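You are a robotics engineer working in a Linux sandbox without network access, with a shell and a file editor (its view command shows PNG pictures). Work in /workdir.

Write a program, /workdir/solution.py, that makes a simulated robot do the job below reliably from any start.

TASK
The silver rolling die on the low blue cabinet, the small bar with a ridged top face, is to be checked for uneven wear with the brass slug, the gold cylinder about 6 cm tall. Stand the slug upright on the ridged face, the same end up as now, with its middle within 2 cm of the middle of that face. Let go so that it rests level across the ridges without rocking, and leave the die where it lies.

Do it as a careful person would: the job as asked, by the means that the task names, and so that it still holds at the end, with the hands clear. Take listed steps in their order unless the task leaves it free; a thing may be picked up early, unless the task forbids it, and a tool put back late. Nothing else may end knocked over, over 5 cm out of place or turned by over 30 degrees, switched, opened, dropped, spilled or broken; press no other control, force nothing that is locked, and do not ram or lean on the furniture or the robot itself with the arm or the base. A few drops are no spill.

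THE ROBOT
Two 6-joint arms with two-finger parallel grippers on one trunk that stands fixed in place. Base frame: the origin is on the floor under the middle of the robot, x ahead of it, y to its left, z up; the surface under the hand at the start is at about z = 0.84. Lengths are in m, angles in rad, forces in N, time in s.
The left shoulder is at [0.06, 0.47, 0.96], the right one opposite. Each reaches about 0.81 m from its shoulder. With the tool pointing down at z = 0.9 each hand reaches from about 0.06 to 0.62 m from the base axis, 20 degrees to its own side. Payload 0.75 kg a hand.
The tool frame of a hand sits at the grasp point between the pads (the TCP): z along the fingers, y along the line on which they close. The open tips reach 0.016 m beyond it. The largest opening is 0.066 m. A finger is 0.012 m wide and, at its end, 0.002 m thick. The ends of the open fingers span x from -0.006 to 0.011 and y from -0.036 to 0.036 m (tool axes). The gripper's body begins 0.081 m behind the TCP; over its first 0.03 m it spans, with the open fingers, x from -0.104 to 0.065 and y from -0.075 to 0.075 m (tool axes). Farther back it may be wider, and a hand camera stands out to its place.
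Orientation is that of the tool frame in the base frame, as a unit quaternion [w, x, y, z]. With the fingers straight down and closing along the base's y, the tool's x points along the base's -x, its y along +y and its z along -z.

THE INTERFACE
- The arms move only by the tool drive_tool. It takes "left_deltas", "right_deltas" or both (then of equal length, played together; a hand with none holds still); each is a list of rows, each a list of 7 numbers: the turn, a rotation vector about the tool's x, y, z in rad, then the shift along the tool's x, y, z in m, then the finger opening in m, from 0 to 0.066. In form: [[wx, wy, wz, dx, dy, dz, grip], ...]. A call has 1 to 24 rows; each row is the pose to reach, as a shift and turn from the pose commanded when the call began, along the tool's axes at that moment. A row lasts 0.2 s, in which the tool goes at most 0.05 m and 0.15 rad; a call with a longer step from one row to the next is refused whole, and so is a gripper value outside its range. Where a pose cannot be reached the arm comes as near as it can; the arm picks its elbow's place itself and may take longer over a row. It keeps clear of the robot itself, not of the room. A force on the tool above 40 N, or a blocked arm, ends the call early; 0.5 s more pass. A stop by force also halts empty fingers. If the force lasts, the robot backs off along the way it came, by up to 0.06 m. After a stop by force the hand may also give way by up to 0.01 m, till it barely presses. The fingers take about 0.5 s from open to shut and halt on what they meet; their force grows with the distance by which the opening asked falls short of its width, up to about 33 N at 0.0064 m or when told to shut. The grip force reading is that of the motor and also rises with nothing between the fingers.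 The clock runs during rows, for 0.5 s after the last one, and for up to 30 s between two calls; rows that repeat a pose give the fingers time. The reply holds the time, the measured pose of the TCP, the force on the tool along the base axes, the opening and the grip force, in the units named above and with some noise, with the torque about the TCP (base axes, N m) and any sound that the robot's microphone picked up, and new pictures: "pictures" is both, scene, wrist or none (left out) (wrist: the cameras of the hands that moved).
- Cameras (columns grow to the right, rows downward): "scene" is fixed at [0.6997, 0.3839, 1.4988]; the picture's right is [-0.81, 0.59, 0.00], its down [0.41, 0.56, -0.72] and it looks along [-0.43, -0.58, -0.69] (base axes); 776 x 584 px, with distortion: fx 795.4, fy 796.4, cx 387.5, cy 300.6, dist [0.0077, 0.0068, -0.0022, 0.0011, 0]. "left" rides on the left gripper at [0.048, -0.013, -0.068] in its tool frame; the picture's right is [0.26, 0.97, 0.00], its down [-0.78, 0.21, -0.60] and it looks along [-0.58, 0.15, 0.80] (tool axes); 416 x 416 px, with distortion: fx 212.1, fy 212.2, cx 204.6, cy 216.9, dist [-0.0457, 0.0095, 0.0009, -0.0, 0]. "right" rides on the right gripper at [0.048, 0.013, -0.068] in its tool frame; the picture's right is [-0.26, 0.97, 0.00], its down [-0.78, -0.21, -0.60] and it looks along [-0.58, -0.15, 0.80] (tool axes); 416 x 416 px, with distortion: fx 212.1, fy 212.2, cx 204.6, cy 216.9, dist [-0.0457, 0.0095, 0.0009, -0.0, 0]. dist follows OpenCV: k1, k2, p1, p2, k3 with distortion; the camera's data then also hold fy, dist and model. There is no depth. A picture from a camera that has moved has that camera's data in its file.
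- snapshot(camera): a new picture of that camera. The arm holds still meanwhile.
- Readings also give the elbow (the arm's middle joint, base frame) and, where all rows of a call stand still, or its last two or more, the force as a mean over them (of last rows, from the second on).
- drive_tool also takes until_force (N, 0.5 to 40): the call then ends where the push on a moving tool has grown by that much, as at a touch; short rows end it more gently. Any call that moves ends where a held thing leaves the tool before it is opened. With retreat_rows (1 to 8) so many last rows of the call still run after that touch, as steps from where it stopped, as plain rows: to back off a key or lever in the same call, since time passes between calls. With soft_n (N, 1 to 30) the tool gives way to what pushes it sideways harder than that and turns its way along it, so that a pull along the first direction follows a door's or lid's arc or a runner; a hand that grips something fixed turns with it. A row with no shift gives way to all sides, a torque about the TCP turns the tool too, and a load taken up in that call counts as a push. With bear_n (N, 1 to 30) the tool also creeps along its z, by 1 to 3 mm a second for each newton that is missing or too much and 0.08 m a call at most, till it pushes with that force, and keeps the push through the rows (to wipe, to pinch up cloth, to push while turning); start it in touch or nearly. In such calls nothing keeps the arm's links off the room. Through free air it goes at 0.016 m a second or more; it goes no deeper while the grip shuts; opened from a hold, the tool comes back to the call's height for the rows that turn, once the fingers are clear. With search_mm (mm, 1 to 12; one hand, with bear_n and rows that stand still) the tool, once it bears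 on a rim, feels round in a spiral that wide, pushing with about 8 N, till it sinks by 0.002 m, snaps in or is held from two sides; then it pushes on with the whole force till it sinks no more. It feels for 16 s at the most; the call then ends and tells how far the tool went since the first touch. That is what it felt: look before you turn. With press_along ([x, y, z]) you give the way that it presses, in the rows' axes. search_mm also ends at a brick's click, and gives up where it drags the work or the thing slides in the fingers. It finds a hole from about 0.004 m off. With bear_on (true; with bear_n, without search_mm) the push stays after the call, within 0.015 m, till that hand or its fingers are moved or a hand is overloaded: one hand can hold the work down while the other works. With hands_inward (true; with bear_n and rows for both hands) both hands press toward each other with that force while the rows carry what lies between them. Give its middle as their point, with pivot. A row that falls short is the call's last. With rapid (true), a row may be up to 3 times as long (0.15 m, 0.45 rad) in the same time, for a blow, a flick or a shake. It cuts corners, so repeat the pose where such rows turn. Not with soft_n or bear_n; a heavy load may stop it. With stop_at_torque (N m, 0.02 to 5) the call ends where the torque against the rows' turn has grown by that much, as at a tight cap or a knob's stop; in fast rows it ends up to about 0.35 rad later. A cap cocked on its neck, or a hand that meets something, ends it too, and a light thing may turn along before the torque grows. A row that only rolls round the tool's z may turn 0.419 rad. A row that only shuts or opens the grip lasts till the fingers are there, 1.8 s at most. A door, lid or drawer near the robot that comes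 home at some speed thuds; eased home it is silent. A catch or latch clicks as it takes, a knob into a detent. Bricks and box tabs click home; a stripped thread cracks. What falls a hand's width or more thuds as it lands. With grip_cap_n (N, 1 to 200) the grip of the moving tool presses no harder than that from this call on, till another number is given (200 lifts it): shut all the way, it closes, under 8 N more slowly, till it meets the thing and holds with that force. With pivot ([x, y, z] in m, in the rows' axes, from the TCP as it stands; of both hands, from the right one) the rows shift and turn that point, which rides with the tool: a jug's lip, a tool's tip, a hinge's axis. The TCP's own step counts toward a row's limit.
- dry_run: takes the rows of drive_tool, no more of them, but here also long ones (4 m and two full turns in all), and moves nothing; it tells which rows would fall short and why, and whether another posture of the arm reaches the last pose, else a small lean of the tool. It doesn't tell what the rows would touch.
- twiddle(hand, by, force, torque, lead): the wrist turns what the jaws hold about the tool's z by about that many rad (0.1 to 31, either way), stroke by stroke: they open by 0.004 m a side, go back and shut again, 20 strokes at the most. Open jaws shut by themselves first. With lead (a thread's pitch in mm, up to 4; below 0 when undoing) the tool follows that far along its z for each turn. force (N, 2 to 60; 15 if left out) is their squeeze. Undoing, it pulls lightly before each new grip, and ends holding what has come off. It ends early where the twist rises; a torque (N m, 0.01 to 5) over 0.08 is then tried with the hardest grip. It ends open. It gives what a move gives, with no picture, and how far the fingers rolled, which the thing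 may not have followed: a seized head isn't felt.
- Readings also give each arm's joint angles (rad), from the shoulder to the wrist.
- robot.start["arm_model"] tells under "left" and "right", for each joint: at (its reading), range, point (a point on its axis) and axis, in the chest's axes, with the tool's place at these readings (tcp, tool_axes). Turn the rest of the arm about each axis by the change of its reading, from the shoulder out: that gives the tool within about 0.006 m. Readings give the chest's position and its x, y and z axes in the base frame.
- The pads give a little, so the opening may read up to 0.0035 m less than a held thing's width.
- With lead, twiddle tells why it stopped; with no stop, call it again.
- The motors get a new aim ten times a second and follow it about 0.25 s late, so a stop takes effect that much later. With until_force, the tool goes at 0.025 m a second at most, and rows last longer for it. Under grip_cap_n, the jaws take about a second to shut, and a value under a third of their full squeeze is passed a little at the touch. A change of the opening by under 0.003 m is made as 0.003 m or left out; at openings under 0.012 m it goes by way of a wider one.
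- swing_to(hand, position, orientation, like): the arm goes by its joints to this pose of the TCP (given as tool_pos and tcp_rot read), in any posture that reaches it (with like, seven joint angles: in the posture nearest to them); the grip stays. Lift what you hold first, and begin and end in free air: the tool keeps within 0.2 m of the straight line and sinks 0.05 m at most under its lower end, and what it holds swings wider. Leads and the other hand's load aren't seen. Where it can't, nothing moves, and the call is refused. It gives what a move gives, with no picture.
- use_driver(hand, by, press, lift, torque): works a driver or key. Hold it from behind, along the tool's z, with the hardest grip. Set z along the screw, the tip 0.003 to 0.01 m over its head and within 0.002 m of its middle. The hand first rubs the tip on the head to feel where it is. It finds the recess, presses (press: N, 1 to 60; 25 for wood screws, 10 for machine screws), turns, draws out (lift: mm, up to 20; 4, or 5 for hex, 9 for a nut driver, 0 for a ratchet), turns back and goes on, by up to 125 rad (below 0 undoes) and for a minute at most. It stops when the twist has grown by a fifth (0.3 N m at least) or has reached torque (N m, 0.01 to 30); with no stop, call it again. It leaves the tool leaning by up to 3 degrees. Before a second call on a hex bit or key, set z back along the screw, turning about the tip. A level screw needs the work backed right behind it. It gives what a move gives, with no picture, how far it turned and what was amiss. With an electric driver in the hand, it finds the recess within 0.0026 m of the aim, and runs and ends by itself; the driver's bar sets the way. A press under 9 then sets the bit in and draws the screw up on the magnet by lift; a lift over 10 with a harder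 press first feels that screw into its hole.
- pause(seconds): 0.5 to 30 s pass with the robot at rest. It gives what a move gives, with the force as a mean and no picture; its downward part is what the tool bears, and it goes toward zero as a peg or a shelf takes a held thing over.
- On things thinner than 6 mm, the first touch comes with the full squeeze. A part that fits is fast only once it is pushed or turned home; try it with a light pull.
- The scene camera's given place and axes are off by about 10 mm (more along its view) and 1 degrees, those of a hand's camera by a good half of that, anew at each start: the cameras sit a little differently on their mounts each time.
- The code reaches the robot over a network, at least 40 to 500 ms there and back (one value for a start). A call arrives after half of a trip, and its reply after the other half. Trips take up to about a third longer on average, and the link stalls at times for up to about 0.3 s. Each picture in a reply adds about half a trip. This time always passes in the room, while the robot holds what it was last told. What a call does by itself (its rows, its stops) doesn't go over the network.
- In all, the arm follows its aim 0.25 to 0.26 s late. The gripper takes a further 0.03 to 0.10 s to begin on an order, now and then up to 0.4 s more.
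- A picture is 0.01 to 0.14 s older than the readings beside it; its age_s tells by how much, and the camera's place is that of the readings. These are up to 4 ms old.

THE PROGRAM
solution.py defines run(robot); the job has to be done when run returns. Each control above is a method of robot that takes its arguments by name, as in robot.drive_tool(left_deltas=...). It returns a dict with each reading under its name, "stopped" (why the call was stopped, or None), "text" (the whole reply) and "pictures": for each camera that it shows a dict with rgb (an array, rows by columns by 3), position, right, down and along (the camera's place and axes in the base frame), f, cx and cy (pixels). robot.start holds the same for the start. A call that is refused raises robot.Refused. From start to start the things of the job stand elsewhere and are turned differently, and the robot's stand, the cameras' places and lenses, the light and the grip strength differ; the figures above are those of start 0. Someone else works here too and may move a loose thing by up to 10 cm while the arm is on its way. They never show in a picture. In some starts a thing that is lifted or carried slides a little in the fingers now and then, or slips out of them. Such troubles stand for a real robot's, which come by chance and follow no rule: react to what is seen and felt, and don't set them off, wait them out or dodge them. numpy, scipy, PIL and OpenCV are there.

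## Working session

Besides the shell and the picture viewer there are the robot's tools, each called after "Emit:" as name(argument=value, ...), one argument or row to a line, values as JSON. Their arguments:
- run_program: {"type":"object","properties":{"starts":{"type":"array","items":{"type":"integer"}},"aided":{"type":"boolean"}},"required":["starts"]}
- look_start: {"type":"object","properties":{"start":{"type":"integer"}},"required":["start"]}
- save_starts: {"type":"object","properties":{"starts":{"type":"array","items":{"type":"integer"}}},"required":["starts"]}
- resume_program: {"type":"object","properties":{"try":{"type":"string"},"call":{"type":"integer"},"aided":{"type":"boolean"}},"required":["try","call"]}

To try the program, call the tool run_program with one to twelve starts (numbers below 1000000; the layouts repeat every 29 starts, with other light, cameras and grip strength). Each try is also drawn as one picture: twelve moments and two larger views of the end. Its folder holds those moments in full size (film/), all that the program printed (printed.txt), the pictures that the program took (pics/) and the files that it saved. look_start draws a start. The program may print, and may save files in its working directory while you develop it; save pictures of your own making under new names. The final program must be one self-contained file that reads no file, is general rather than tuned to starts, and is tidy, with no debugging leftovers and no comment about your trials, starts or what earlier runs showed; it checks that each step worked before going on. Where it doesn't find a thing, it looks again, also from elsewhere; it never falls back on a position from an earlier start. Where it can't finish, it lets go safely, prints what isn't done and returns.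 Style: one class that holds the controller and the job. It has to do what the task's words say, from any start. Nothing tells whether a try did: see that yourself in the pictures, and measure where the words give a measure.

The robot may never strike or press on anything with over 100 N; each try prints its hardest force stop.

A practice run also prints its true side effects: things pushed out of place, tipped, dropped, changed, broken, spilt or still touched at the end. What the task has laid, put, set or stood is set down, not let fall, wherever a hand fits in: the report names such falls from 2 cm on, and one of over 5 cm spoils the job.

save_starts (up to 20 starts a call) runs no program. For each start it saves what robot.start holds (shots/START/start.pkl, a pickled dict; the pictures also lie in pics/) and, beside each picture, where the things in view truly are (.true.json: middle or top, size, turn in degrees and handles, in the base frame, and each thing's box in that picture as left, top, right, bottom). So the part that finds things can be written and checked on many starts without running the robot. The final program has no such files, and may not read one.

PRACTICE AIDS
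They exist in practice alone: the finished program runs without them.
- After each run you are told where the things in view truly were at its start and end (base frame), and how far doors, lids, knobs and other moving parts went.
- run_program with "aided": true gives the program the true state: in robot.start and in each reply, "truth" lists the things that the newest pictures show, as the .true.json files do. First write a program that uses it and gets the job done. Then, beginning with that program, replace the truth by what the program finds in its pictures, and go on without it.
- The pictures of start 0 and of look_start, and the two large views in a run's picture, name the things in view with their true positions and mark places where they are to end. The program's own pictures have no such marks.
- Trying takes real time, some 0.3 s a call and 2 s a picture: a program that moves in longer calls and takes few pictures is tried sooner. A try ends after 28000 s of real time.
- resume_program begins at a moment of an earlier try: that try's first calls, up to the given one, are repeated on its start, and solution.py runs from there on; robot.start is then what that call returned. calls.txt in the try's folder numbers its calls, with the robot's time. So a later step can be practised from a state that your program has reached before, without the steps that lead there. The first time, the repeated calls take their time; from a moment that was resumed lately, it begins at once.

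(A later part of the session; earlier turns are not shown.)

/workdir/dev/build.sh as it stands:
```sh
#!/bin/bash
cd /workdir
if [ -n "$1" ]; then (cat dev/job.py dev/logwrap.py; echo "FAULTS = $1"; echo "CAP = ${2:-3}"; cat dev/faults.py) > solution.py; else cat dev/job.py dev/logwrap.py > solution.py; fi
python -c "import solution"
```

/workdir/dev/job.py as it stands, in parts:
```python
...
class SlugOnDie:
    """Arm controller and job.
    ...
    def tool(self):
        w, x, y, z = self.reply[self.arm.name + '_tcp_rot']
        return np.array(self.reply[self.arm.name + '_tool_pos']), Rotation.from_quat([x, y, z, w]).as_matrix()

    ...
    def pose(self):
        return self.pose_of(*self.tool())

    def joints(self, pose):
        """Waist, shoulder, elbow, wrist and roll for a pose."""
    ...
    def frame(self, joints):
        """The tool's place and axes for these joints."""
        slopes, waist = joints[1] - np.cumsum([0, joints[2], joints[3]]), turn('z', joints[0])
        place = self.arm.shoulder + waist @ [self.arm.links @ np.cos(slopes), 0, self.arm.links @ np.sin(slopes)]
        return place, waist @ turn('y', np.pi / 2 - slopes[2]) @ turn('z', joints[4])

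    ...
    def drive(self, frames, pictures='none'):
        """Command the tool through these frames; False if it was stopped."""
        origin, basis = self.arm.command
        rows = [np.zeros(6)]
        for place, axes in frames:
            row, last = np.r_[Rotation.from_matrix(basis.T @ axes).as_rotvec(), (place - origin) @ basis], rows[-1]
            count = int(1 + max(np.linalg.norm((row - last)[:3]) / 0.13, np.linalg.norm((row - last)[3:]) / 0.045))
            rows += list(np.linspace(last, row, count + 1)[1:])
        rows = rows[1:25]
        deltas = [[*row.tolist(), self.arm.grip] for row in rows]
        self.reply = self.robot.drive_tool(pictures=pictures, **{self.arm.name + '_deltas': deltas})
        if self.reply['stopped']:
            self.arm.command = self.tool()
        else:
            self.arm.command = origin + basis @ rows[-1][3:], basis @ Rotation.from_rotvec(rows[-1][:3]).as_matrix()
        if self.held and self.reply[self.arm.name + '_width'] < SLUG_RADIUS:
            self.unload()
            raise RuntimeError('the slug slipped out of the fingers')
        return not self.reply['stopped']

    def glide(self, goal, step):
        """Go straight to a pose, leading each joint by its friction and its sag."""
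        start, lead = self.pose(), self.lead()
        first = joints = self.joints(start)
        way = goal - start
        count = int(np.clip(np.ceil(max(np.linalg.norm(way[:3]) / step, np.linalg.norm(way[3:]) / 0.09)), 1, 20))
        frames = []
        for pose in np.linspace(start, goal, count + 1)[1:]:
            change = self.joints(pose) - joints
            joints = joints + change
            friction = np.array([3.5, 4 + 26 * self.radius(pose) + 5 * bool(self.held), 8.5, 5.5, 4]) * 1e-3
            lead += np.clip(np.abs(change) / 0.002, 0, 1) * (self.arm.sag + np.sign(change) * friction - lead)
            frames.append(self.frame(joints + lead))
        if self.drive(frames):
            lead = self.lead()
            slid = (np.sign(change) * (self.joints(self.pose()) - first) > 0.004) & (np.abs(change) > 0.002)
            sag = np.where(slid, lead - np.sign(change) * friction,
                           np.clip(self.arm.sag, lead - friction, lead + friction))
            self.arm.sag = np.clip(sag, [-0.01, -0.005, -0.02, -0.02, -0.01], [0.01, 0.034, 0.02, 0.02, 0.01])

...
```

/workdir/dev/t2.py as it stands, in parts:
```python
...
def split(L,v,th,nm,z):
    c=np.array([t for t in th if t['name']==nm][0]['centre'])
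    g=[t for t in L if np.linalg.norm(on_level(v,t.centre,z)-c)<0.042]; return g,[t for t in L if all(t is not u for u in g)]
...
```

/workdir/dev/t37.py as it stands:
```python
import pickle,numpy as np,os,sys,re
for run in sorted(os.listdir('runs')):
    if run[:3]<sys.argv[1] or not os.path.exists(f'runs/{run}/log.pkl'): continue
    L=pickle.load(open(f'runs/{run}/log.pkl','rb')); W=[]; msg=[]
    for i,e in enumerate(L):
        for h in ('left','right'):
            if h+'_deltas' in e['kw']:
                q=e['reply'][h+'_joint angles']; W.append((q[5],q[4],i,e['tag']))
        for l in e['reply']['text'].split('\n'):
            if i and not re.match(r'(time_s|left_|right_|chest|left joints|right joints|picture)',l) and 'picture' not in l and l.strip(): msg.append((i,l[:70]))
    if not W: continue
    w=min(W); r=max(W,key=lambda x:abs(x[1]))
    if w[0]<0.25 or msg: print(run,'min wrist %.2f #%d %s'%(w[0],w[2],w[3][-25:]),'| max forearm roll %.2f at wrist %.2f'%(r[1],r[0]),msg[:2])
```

```bash
cd /workdir && cat > dev/t38.py <<'EOF'
import pickle,numpy as np,os,sys
sys.path.insert(0,'dev')
from job import *
class R: Refused=Exception
for run in sys.argv[1:]:
    L=pickle.load(open(f'runs/{run}/log.pkl','rb')); r=R(); r.start=L[0]['reply']; j=SlugOnDie(r); out=[]
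    for i,e in enumerate(L):
        for arm in j.arms:
            if arm.name+'_deltas' in e['kw'] and 'glide' in e['stack']:
                j.arm=arm; j.reply=e['reply']; q=e['reply'][arm.name+'_joint angles']
                res=Rotation.from_matrix(j.frame(j.joints(j.pose()))[1].T@j.tool()[1]).as_rotvec()
                out.append('%s%.2f:%.0f/%.0f'%(arm.name[0],q[5],1e3*np.sin(q[4])*np.sin(q[5]),1e3*res[0]))
    print(run,' '.join(out[:20]))
EOF
python dev/t38.py 018_start119 018_start149 018_start7777 016_start731004 013_start120
```

```text
018_start119 l1.70:12/12 r0.85:-18/15 r0.22:-10/7 r0.27:-6/4 r0.28:-12/10 r0.14:-11/9 r0.25:-15/13 r0.08:-11/9 r-0.00:0/-0 r-0.07:-4/2 r-0.05:-10/6 r-0.01:-3/2 r-0.01:-2/2 r-0.01:-3/2 r-0.01:-2/1 r-0.00:-1/0 r-0.01:-1/-1 r-0.01:-2/0 r-0.01:-2/-0 r1.52:-5/6
018_start149 r1.70:16/-16 l0.78:1/1 l0.81:7/6 l0.84:7/6 l0.13:6/4 l0.18:2/2 l-0.00:-0/1 l0.09:-0/-0 l0.03:1/0 l-0.05:3/1 l-0.09:-3/-1 l-0.09:2/1 l-0.01:-1/-1 l1.70:17/18 r0.69:6/-5 r0.56:3/-3 r0.33:2/-1 r0.28:3/-2 r0.28:3/-1 r0.29:3/-2
018_start7777 l1.69:12/12 r0.61:-2/1 r0.80:4/-2 r0.63:6/-3 r0.89:7/-6 r0.18:5/-4 r0.23:-1/1 r0.01:-0/0 r0.09:4/-2 r-0.08:-0/1 r-0.04:2/-1 r-0.07:1/-1 r-0.11:-0/1 r-0.07:2/-1 r0.05:-0/-0 r0.62:2/-2
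016_start731004 l1.70:19/20 r-0.03:4/-2 r0.13:3/-3 r0.13:4/-2 r0.19:3/-1 r0.04:3/-3 r0.13:0/0 r-0.24:-4/3 r-0.24:-2/2 r-0.21:0/0 r-0.22:-2/-0 r-0.28:1/-2 r-0.20:-6/3 r0.02:2/-0
013_start120 r1.69:16/-16 l0.17:-0/-1 l0.09:-1/-0 l0.18:3/4 l0.01:1/1 l0.10:10/6 l0.10:4/3 l-0.06:1/2 l-0.05:3/2 l-0.14:-1/-2 l-0.18:-0/-1 l-0.17:5/4 l-0.04:-1/-1 l1.68:19/20 r0.67:0/-1 r0.66:-1/0 r1.69:14/-14 l1.30:3/3 l1.69:19/20 r0.68:3/-3
```

```bash
cd /workdir && python - <<'EOF'
s=open('dev/job.py').read()
def rep(a,b):
    global s
    assert s.count(a)==1,(s.count(a),a)
    s=s.replace(a,b)
def between(a,b,new):
    global s
    i=s.index(a); j=s.index(b,i); s=s[:i]+new+s[j:]
rep('"""Command the tool through these frames; False if it was stopped."""','"""Command the tool through these frames."""')
rep("        return not self.reply['stopped']\n","")
rep("""        first = joints = self.joints(start)
""","""        first = joints = self.joints(start)
        # A tool that points out of the arm's plane makes the forearm spin where the wrist is straight.
        skew = self.frame(first)[1].T @ self.tool()[1]
        self.arm.command = self.arm.command[0], self.frame(first + lead)[1] @ skew
""")
rep("""        if self.drive(frames):
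""","""        self.drive(frames)
        if 'out of reach' in self.reply['text']:
            self.arm.command = self.frame(self.joints(self.pose()) + lead)
        elif not self.reply['stopped']:
""")
open('dev/job.py','w').write(s)
EOF
dev/build.sh
```

```text
(no output)
```

Emit:
run_program(
  starts=[119,731004,120,117,3,32],
  aided=true,
)

```text
start 119: the program ran to its end; ended at 87 s after 52 calls; force stops 0; side effects: none; picture: runs/019_start119/film.png
truly, at the start (base frame, m): brass slug middle [0.634, -0.057, 0.87], turned 7.0 degrees; rolling die middle [0.602, 0.056, 0.851], turned 42.0 degrees; M10 screw blank middle [0.385, -0.433, 0.868], turned -90.0 degrees; M10 screw blank middle [0.46, -0.433, 0.868], turned -90.0 degrees; parts bin middle [0.46, -0.405, 0.877], turned -90.0 degrees; M10 screw blank middle [0.385, -0.377, 0.868], turned -90.0 degrees; M10 screw blank middle [0.535, -0.433, 0.868], turned -90.0 degrees; M10 screw blank middle [0.46, -0.377, 0.868], turned -90.0 degrees; M10 screw blank middle [0.535, -0.377, 0.868], turned -90.0 degrees; steel plate middle [0.549, -0.175, 0.847], turned -86.0 degrees
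truly, at the end (base frame, m): brass slug middle [0.608, 0.055, 0.892], turned 38.0 degrees; rolling die middle [0.602, 0.056, 0.851], turned 42.0 degrees; M10 screw blank middle [0.385, -0.433, 0.868], turned -90.0 degrees; M10 screw blank middle [0.385, -0.377, 0.868], turned -90.0 degrees; M10 screw blank middle [0.46, -0.433, 0.868], turned -90.0 degrees; parts bin middle [0.46, -0.405, 0.877], turned -90.0 degrees; M10 screw blank middle [0.46, -0.377, 0.868], turned -90.0 degrees; M10 screw blank middle [0.535, -0.433, 0.868], turned -90.0 degrees; steel plate middle [0.549, -0.175, 0.847], turned -86.0 degrees; M10 screw blank middle [0.535, -0.377, 0.868], turned -90.0 degrees; steel plate middle [0.71, -0.173, 0.847], turned -84.0 degrees
truly, parts that move: roller cabinet dies drawer slides from 0 (shut) to 360 (open) mm: 0 at the start, 0 to 0 on the way, 0 at the end; roller cabinet keys drawer slides from 0 (shut) to 360 (open) mm: 0 at the start, 0 to 0 on the way, 0 at the end
Done: the slug stands on the die, 6 mm from the middle of its face.

start 731004: the program ran to its end; ended at 48 s after 29 calls; force stops 0; side effects: none; picture: runs/019_start731004/film.png
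truly, at the start (base frame, m): brass slug middle [0.608, -0.041, 0.87], turned 145.0 degrees; rolling die middle [0.354, -0.061, 0.851], turned -68.0 degrees; steel plate middle [0.326, -0.225, 0.847], turned -86.0 degrees; steel plate middle [0.487, -0.223, 0.847], turned -84.0 degrees; M10 screw blank middle [0.385, -0.427, 0.868], turned -90.0 degrees; M10 screw blank middle [0.46, -0.427, 0.868], turned -90.0 degrees; parts bin middle [0.46, -0.455, 0.877], turned -90.0 degrees; M10 screw blank middle [0.385, -0.483, 0.868], turned -90.0 degrees; M10 screw blank middle [0.535, -0.427, 0.868], turned -90.0 degrees; M10 screw blank middle [0.46, -0.483, 0.868], turned -90.0 degrees; roller cabinet dies drawer middle [0.468, -0.303, 0.69], slid to 0.0 (shut 0.0, open 0.36); M10 screw blank middle [0.535, -0.483, 0.868], turned -90.0 degrees
truly, at the end (base frame, m): brass slug middle [0.353, -0.06, 0.892], turned 162.0 degrees; rolling die middle [0.354, -0.061, 0.851], turned -68.0 degrees; steel plate middle [0.326, -0.225, 0.847], turned -86.0 degrees; steel plate middle [0.487, -0.223, 0.847], turned -84.0 degrees; M10 screw blank middle [0.385, -0.427, 0.868], turned -90.0 degrees; M10 screw blank middle [0.46, -0.427, 0.868], turned -90.0 degrees; M10 screw blank middle [0.385, -0.483, 0.868], turned -90.0 degrees; parts bin middle [0.46, -0.455, 0.877], turned -90.0 degrees; M10 screw blank middle [0.535, -0.427, 0.868], turned -90.0 degrees; M10 screw blank middle [0.46, -0.483, 0.868], turned -90.0 degrees; M10 screw blank middle [0.535, -0.483, 0.868], turned -90.0 degrees
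truly, parts that move: roller cabinet dies drawer slides from 0 (shut) to 360 (open) mm: 0 at the start, 0 to 0 on the way, 0 at the end
Done: the slug stands on the die, 3 mm from the middle of its face.

start 120: the program ran to its end; ended at 99 s after 53 calls; force stops 0; side effects: none; picture: runs/019_start120/film.png
truly, at the start (base frame, m): brass slug middle [0.644, 0.06, 0.87], turned -7.0 degrees; rolling die middle [0.537, -0.034, 0.851], turned 60.0 degrees; steel plate middle [0.505, -0.225, 0.847], turned -86.0 degrees; M10 screw blank middle [0.335, -0.427, 0.868], turned -90.0 degrees; parts bin middle [0.41, -0.455, 0.877], turned -90.0 degrees; M10 screw blank middle [0.335, -0.483, 0.868], turned -90.0 degrees; M10 screw blank middle [0.41, -0.483, 0.868], turned -90.0 degrees
truly, at the end (base frame, m): brass slug middle [0.539, -0.029, 0.892], turned -39.0 degrees; rolling die middle [0.537, -0.034, 0.851], turned 60.0 degrees; steel plate middle [0.505, -0.225, 0.847], turned -86.0 degrees; steel plate middle [0.666, -0.223, 0.847], turned -84.0 degrees; M10 screw blank middle [0.335, -0.427, 0.868], turned -90.0 degrees; parts bin middle [0.41, -0.455, 0.877], turned -90.0 degrees
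truly, parts that move: roller cabinet dies drawer slides from 0 (shut) to 360 (open) mm: 0 at the start, 0 to 0 on the way, 0 at the end; roller cabinet keys drawer slides from 0 (shut) to 360 (open) mm: 0 at the start, 0 to 0 on the way, 0 at the end
Done: the slug stands on the die, 6 mm from the middle of its face.

start 117: the program ran to its end; ended at 58 s after 29 calls; force stops 0; side effects: none; picture: runs/019_start117/film.png
truly, at the start (base frame, m): brass slug middle [0.608, -0.041, 0.87], turned 145.0 degrees; rolling die middle [0.354, -0.061, 0.851], turned -68.0 degrees; steel plate middle [0.326, -0.225, 0.847], turned -86.0 degrees; steel plate middle [0.487, -0.223, 0.847], turned -84.0 degrees; M10 screw blank middle [0.385, -0.427, 0.868], turned -90.0 degrees; M10 screw blank middle [0.46, -0.427, 0.868], turned -90.0 degrees; parts bin middle [0.46, -0.455, 0.877], turned -90.0 degrees; M10 screw blank middle [0.385, -0.483, 0.868], turned -90.0 degrees; M10 screw blank middle [0.46, -0.483, 0.868], turned -90.0 degrees; roller cabinet dies drawer middle [0.468, -0.303, 0.69], slid to 0.0 (shut 0.0, open 0.36)
truly, at the end (base frame, m): brass slug middle [0.356, -0.06, 0.892], turned 159.0 degrees; rolling die middle [0.354, -0.061, 0.851], turned -68.0 degrees; steel plate middle [0.326, -0.225, 0.847], turned -86.0 degrees; steel plate middle [0.487, -0.223, 0.847], turned -84.0 degrees; M10 screw blank middle [0.385, -0.427, 0.868], turned -90.0 degrees; parts bin middle [0.46, -0.455, 0.877], turned -90.0 degrees; roller cabinet dies drawer middle [0.468, -0.303, 0.69], slid to 0.0 (shut 0.0, open 0.36)
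truly, parts that move: roller cabinet dies drawer slides from 0 (shut) to 360 (open) mm: 0 at the start, 0 to 0 on the way, 0 at the end; roller cabinet keys drawer slides from 0 (shut) to 360 (open) mm: 0 at the start, 0 to 0 on the way, 0 at the end
Done: the slug stands on the die, 5 mm from the middle of its face.

start 3: the program ran to its end; ended at 80 s after 52 calls; force stops 0; side effects: none; picture: runs/019_start3/film.png
truly, at the start (base frame, m): brass slug middle [0.634, -0.057, 0.87], turned 7.0 degrees; rolling die middle [0.602, 0.056, 0.851], turned 42.0 degrees; steel plate middle [0.549, -0.175, 0.847], turned -86.0 degrees; M10 screw blank middle [0.385, -0.377, 0.868], turned -90.0 degrees; M10 screw blank middle [0.46, -0.377, 0.868], turned -90.0 degrees; parts bin middle [0.46, -0.405, 0.877], turned -90.0 degrees; M10 screw blank middle [0.385, -0.433, 0.868], turned -90.0 degrees; M10 screw blank middle [0.535, -0.377, 0.868], turned -90.0 degrees; M10 screw blank middle [0.46, -0.433, 0.868], turned -90.0 degrees; roller cabinet dies drawer middle [0.468, -0.252, 0.69], slid to 0.0 (shut 0.0, open 0.36); M10 screw blank middle [0.535, -0.433, 0.868], turned -90.0 degrees; steel plate middle [0.71, -0.173, 0.847], turned -84.0 degrees
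truly, at the end (base frame, m): brass slug middle [0.607, 0.055, 0.892], turned 36.0 degrees; rolling die middle [0.602, 0.056, 0.851], turned 42.0 degrees; M10 screw blank middle [0.385, -0.433, 0.868], turned -90.0 degrees; M10 screw blank middle [0.385, -0.377, 0.868], turned -90.0 degrees; M10 screw blank middle [0.46, -0.433, 0.868], turned -90.0 degrees; parts bin middle [0.46, -0.405, 0.877], turned -90.0 degrees; M10 screw blank middle [0.46, -0.377, 0.868], turned -90.0 degrees; M10 screw blank middle [0.535, -0.433, 0.868], turned -90.0 degrees; steel plate middle [0.549, -0.175, 0.847], turned -86.0 degrees; M10 screw blank middle [0.535, -0.377, 0.868], turned -90.0 degrees; steel plate middle [0.71, -0.173, 0.847], turned -84.0 degrees
truly, parts that move: roller cabinet dies drawer slides from 0 (shut) to 360 (open) mm: 0 at the start, 0 to 0 on the way, 0 at the end; roller cabinet keys drawer slides from 0 (shut) to 360 (open) mm: 0 at the start, 0 to 0 on the way, 0 at the end
Done: the slug stands on the die, 7 mm from the middle of its face.

start 32: the program ran to its end; ended at 78 s after 52 calls; force stops 0; side effects: none; picture: runs/019_start32/film.png
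truly, at the start (base frame, m): brass slug middle [0.634, -0.057, 0.87], turned 7.0 degrees; rolling die middle [0.602, 0.056, 0.851], turned 42.0 degrees; steel plate middle [0.549, -0.175, 0.847], turned -86.0 degrees; M10 screw blank middle [0.385, -0.377, 0.868], turned -90.0 degrees; M10 screw blank middle [0.46, -0.377, 0.868], turned -90.0 degrees; parts bin middle [0.46, -0.405, 0.877], turned -90.0 degrees; M10 screw blank middle [0.385, -0.433, 0.868], turned -90.0 degrees; M10 screw blank middle [0.46, -0.433, 0.868], turned -90.0 degrees; roller cabinet dies drawer middle [0.468, -0.253, 0.69], slid to 0.0 (shut 0.0, open 0.36); steel plate middle [0.71, -0.173, 0.847], turned -84.0 degrees
truly, at the end (base frame, m): brass slug middle [0.606, 0.056, 0.892], turned 33.0 degrees; rolling die middle [0.602, 0.056, 0.851], turned 42.0 degrees; M10 screw blank middle [0.385, -0.433, 0.868], turned -90.0 degrees; M10 screw blank middle [0.385, -0.377, 0.868], turned -90.0 degrees; M10 screw blank middle [0.46, -0.433, 0.868], turned -90.0 degrees; parts bin middle [0.46, -0.405, 0.877], turned -90.0 degrees; M10 screw blank middle [0.46, -0.377, 0.868], turned -90.0 degrees; M10 screw blank middle [0.535, -0.433, 0.868], turned -90.0 degrees; steel plate middle [0.549, -0.175, 0.847], turned -86.0 degrees; M10 screw blank middle [0.535, -0.377, 0.868], turned -90.0 degrees; steel plate middle [0.71, -0.173, 0.847], turned -84.0 degrees
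truly, parts that move: roller cabinet dies drawer slides from 0 (shut) to 360 (open) mm: 0 at the start, 0 to 0 on the way, 0 at the end; roller cabinet keys drawer slides from 0 (shut) to 360 (open) mm: 0 at the start, 0 to 0 on the way, 0 at the end
Done: the slug stands on the die, 5 mm from the middle of its face.
```

```bash
cd /workdir && python dev/t37.py 019; python dev/t38.py $(ls runs | grep ^019)
```

```text
019_start117 min wrist -0.12 #24 let_go | max forearm roll -0.31 at wrist 0.02 [(16, 'right hand out of reach, approached as far as the arm can: row 11 (row')]
019_start119 min wrist -0.06 #20 put_on_table.let_go | max forearm roll 0.07 at wrist -0.05 []
019_start120 min wrist -0.07 #22 put_on_table.let_go.move | max forearm roll -0.16 at wrist -0.05 []
019_start3 min wrist -0.10 #20 _on_table.let_go.set_grip | max forearm roll -0.15 at wrist 0.06 []
019_start32 min wrist -0.11 #18 put_on_table.set_down | max forearm roll -0.11 at wrist 0.01 []
019_start731004 min wrist -0.16 #24 let_go | max forearm roll -0.07 at wrist -0.07 []
019_start117 l1.70:19/20 r0.58:-7/4 r0.81:6/-5 r0.27:4/-3 r0.32:-3/4 r0.22:-7/7 r0.30:1/-1 r0.02:-5/3 r-0.08:-3/3 r-0.05:3/-2 r-0.05:4/-1 r-0.11:-5/5 r-0.01:2/-0 r0.22:14/-9 r0.57:-5/5
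019_start119 l1.70:12/12 r0.84:-18/15 r0.22:8/-6 r0.27:-5/5 r0.29:-2/1 r0.14:4/-4 r0.24:-5/4 r0.07:-3/1 r-0.02:-0/-1 r-0.05:-4/4 r-0.02:-0/-1 r0.10:-1/0 r1.70:-5/6 l0.76:-2/-1 l0.67:-3/-5 l0.35:3/3 l0.37:1/-0 l0.38:-4/-3 l0.46:-1/-3 l0.49:7/5
019_start120 r1.70:16/-16 l0.86:5/4 l0.12:5/4 l0.19:1/1 l0.19:-3/-2 l0.04:-5/-3 l0.12:7/4 l0.09:-12/-9 l0.00:0/-0 l-0.01:-0/-2 l-0.05:6/4 l-0.07:-3/-2 l0.04:0/-0 l1.69:17/18 r0.70:-6/4 r0.57:-1/-1 r0.38:-1/1 r0.31:-4/3 r0.44:-3/3 r0.66:6/-6
019_start3 l1.69:17/18 r0.79:6/-5 r0.26:-4/4 r0.31:7/-5 r0.20:0/-1 r0.29:-1/0 r0.06:-8/6 r0.04:-4/2 r-0.03:0/-1 r-0.10:1/1 r-0.04:2/-2 r0.11:-3/2 r1.69:16/-16 l0.78:-8/-7 l0.68:-1/-0 l0.31:8/5 l0.33:-1/0 l0.35:-2/-1 l0.33:2/3 l0.44:-10/-8
019_start32 l1.69:14/14 r0.79:5/-4 r0.19:-8/7 r0.24:-0/1 r0.11:-6/6 r0.18:4/-2 r0.03:-3/2 r0.01:-2/2 r-0.07:2/-0 r-0.11:-4/3 r-0.07:8/-5 r0.06:-1/1 r1.69:14/-14 l0.75:-7/-5 l0.65:-3/-2 l0.25:7/6 l0.29:3/3 l0.29:-1/-1 l0.29:0/0 l0.39:3/3
019_start731004 l1.70:19/20 r0.59:-2/2 r0.81:10/-9 r0.23:-6/5 r0.30:3/-2 r0.16:0/-1 r0.23:-2/3 r-0.14:-4/3 r-0.13:-5/3 r-0.09:1/-0 r-0.10:4/-3 r-0.16:1/-2 r-0.07:5/-1 r0.15:8/-6 r0.58:-5/3
```

```bash
cd /workdir && sed -n '/^#14 /,/^#25 /p' runs/019_start117/out.txt | cut -c1-150; sed -n '/^#15 /,/^#22 /p' runs/014_start119/out.txt | cut -c1-150; python - <<'EOF'
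import pickle,numpy as np
for run,I in (('019_start117',range(15,26)),('014_start119',range(15,26)),('018_start119',range(16,36))):
    L=pickle.load(open(f'runs/{run}/log.pkl','rb'))
    for i in I:
        r=L[i]['reply']
        if 'glide' in L[i]['stack']: print(run,i,len(L[i]['kw']['right_deltas']),r['right_joint angles'][4:],[l[60:] for l in r['text'].split('\n') if 'out of' in l],[l[-16:] for l in r['text'].split('\n') if 'allow' in l])
EOF
```

```text
#14 29.9 lift.move r w29.1 F14 err [-1  1  0] r0.662 t50/3
#15 31.0 lift.watch_slug r w29.1 F13 slug [580 -57 911] t0 die [354 -61 851] t0
     saw slug [577 -60 911] lean [ 0.1 -1.3] yaw -163 score 0.90 [5.7 5.7 1.7]
#16 34.7 centre_over_die.carry.move r w29.0 F20 err [70  9  8] r0.475 t50/3
#17 36.9 centre_over_die.carry.move r w29.0 F19 err [ 0 -1  2] r0.475 t50/3
#18 38.0 centre_over_die.watch_slug r w29.0 F19 slug [340 -84 907] t1 die [354 -61 851] t0
     saw slug [337 -89 907] lean [ 0.3 -1. ] yaw 177 score 0.90 [5.9 5.8 1.6]
     saw die [350 -66 850] lean [ 0.7 -1. ] yaw 110 score 1.09 
#19 40.2 centre_over_die.carry.move r w29.0 F15 err [-2  1 -3] r0.499 t50/3
#20 41.3 centre_over_die.watch_slug r w29.0 F14 slug [353 -61 898] t0 die [354 -61 851] t0
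     saw slug [349 -66 898] lean [ 1.3 -0.2] yaw 135 score 0.86 [6.1 5.7 1.4]
     saw die [349 -67 850] lean [ 0.3 -1.1] yaw 110 score 1.13 
#21 43.0 set_down.move r w29.0 F5 err [1 0 1] r0.499 t50/3
#22 45.2 set_down r w29.0 F11 err [ 4  1 10] r0.499 t50/3
#23 46.3 watch_slug r w29.0 F11 slug [356 -60 892] t0 die [354 -61 851] t0
     saw slug [353 -65 891] lean [1.6 0.2] yaw -163 score 0.85 [6.1 5.6 1.6]
     saw slug [353 -65 892] lean [1.9 0.4] yaw -102 score 0.86 
     saw die [350 -67 850] lean [-0.  -1.4] yaw 110 score 1.10 
#24 48.1 let_go r w29.0 F4
#25 50.1 let_go.set_grip r w66.0 F2
#15 28.5 put_on_table.watch_slug r w28.8 F23 slug [457 -26 909] t0 die [602  56 851] t0
     saw slug [457 -32 901] lean [0.  3.4] yaw 168 score 0.96 [ 4.5 -5.1  2.5]
#16 29.9 put_on_table.set_down.move r w28.8 F4 err [-3  1 17] r0.593 t52/-3
#17 31.2 put_on_table.set_down.move r w28.8 F4 err [-3 -4 -1] r0.593 t52/-3
#18 32.1 put_on_table.set_down.move r w28.8 F17 err [-2 -4 -1] r0.593 t52/-3
#19 33.0 put_on_table.set_down.move r w28.8 F10 err [-2 -4 -1] r0.593 t52/-3
#20 35.0 put_on_table.set_down r w28.8 F12 err [ 1 -1 15] r0.593 t52/-3
#21 35.9 put_on_table.let_go r w28.8 F2
#22 37.6 put_on_table.let_go.set_grip r w66.0 F6
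019_start117 16 15 [-0.307, 0.017, 0.358] ["ow 11 (row 11: the arm can't take that pose from this posture; short by 0.006 m and 0.0 rad)"] [' [2.967, -6.109]']
019_start117 17 5 [0.044, -0.077, -0.003] [] [' [3.142, -3.142]']
019_start117 19 2 [-0.059, -0.047, 0.108] [] [' [3.316, -3.491]']
019_start117 21 1 [-0.072, -0.052, 0.119] [] [' [3.142, -3.316]']
019_start117 22 6 [0.045, -0.113, -0.002] [] [' [3.142, -3.142]']
014_start119 16 6 [-0.26, 0.016, 0.209] ["ow 3 (row 3: the arm can't take that pose from this posture; short by 0.003 m and 0.0 rad)"] [' [3.316, -5.585]']
014_start119 17 3 [-0.284, 0.016, 0.232] [] [' [6.109, -5.934]']
014_start119 18 1 [-0.288, 0.012, 0.236] [] [' [6.109, -5.934]']
014_start119 19 1 [-0.297, 0.01, 0.244] [] [' [6.109, -5.934]']
014_start119 20 6 [-0.18, -0.026, 0.122] [] [' [3.665, -3.316]']
014_start119 23 8 [-0.047, 0.106, -0.019] [] [' [3.142, -3.142]']
014_start119 24 4 [-0.007, 0.227, -0.068] [] [' [3.142, -2.967]']
014_start119 25 14 [-0.012, 1.752, 0.014] [] [' [2.967, -2.967]']
018_start119 16 10 [-0.148, 0.077, 0.105] [] [' [3.142, -3.316]']
018_start119 18 6 [-0.244, -0.002, 0.194] [] [' [4.014, -3.316]']
018_start119 19 5 [0.052, -0.07, -0.093] [] [' [3.316, -3.142]']
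018_start119 22 8 [0.194, -0.054, -0.239] [] [' [3.491, -3.142]']
018_start119 23 4 [0.286, -0.009, -0.349] ["ow 3 (row 3: the arm can't take that pose from this posture; short by 0.019 m and 0.0 rad)"] [' [6.109, -3.316]']
018_start119 24 2 [0.312, -0.007, -0.375] ["ow 2 (row 2: the arm can't take that pose from this posture; short by 0.013 m and 0.0 rad)"] [': [5.76, -3.491]']
018_start119 25 2 [0.318, -0.009, -0.38] [] [' [6.109, -3.491]']
018_start119 26 3 [0.325, -0.005, -0.384] [] [': [5.76, -3.491]']
018_start119 27 8 [0.344, -0.003, -0.4] ["ow 7 (row 7: the arm can't take that pose from this posture; short by 0.008 m and 0.0 rad)"] [' [6.109, -3.491]']
018_start119 28 8 [0.138, -0.005, -0.202] [] [': [5.76, -3.491]']
018_start119 29 8 [0.246, -0.01, -0.307] [] [' [6.109, -3.316]']
018_start119 30 8 [0.188, -0.009, -0.246] [] [': [5.76, -3.665]']
018_start119 31 15 [-0.005, 1.52, 0.148] [] [' [2.793, -3.142]']
018_start119 32 2 [-0.003, 1.511, 0.124] [] [' [2.793, -3.142]']
018_start119 33 2 [-0.009, 1.513, 0.133] [] [' [2.793, -3.142]']
018_start119 34 2 [-0.009, 1.518, 0.129] [] [' [2.793, -3.142]']
```

```bash
cd /workdir && python - <<'EOF'
s=open('dev/job.py').read()
def rep(a,b):
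    global s
    assert s.count(a)==1,(s.count(a),a)
    s=s.replace(a,b)
rep("""        # A tool that points out of the arm's plane makes the forearm spin where the wrist is straight.
        skew = self.frame(first)[1].T @ self.tool()[1]
        self.arm.command = self.arm.command[0], self.frame(first + lead)[1] @ skew
""","")
rep('''    def glide(self, goal, step):
        """Go straight to a pose, leading each joint by its friction and its sag."""
''','''    def glide(self, goal, step, retries=2):
        """Go straight to a pose, leading each joint by its friction and its sag.

        Where the wrist is straight a row may fall short and end the call: then go on from there.
        """
''')
rep("""            self.arm.command = self.frame(self.joints(self.pose()) + lead)
""","""            self.arm.command = self.frame(self.joints(self.pose()) + lead)
            if retries:
                self.glide(goal, step, retries - 1)
""")
open('dev/job.py','w').write(s)
EOF
dev/build.sh; python -c "
import random
random.seed(5)
print([random.randrange(1000,34000)*29+k for k in (1,3,4,5,0,23,27,1,3,4,5,3)])"
```

```text
[514461, 710387, 84104, 913940, 502309, 127565, 327118, 244152, 735588, 920464, 497616, 752640]
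```

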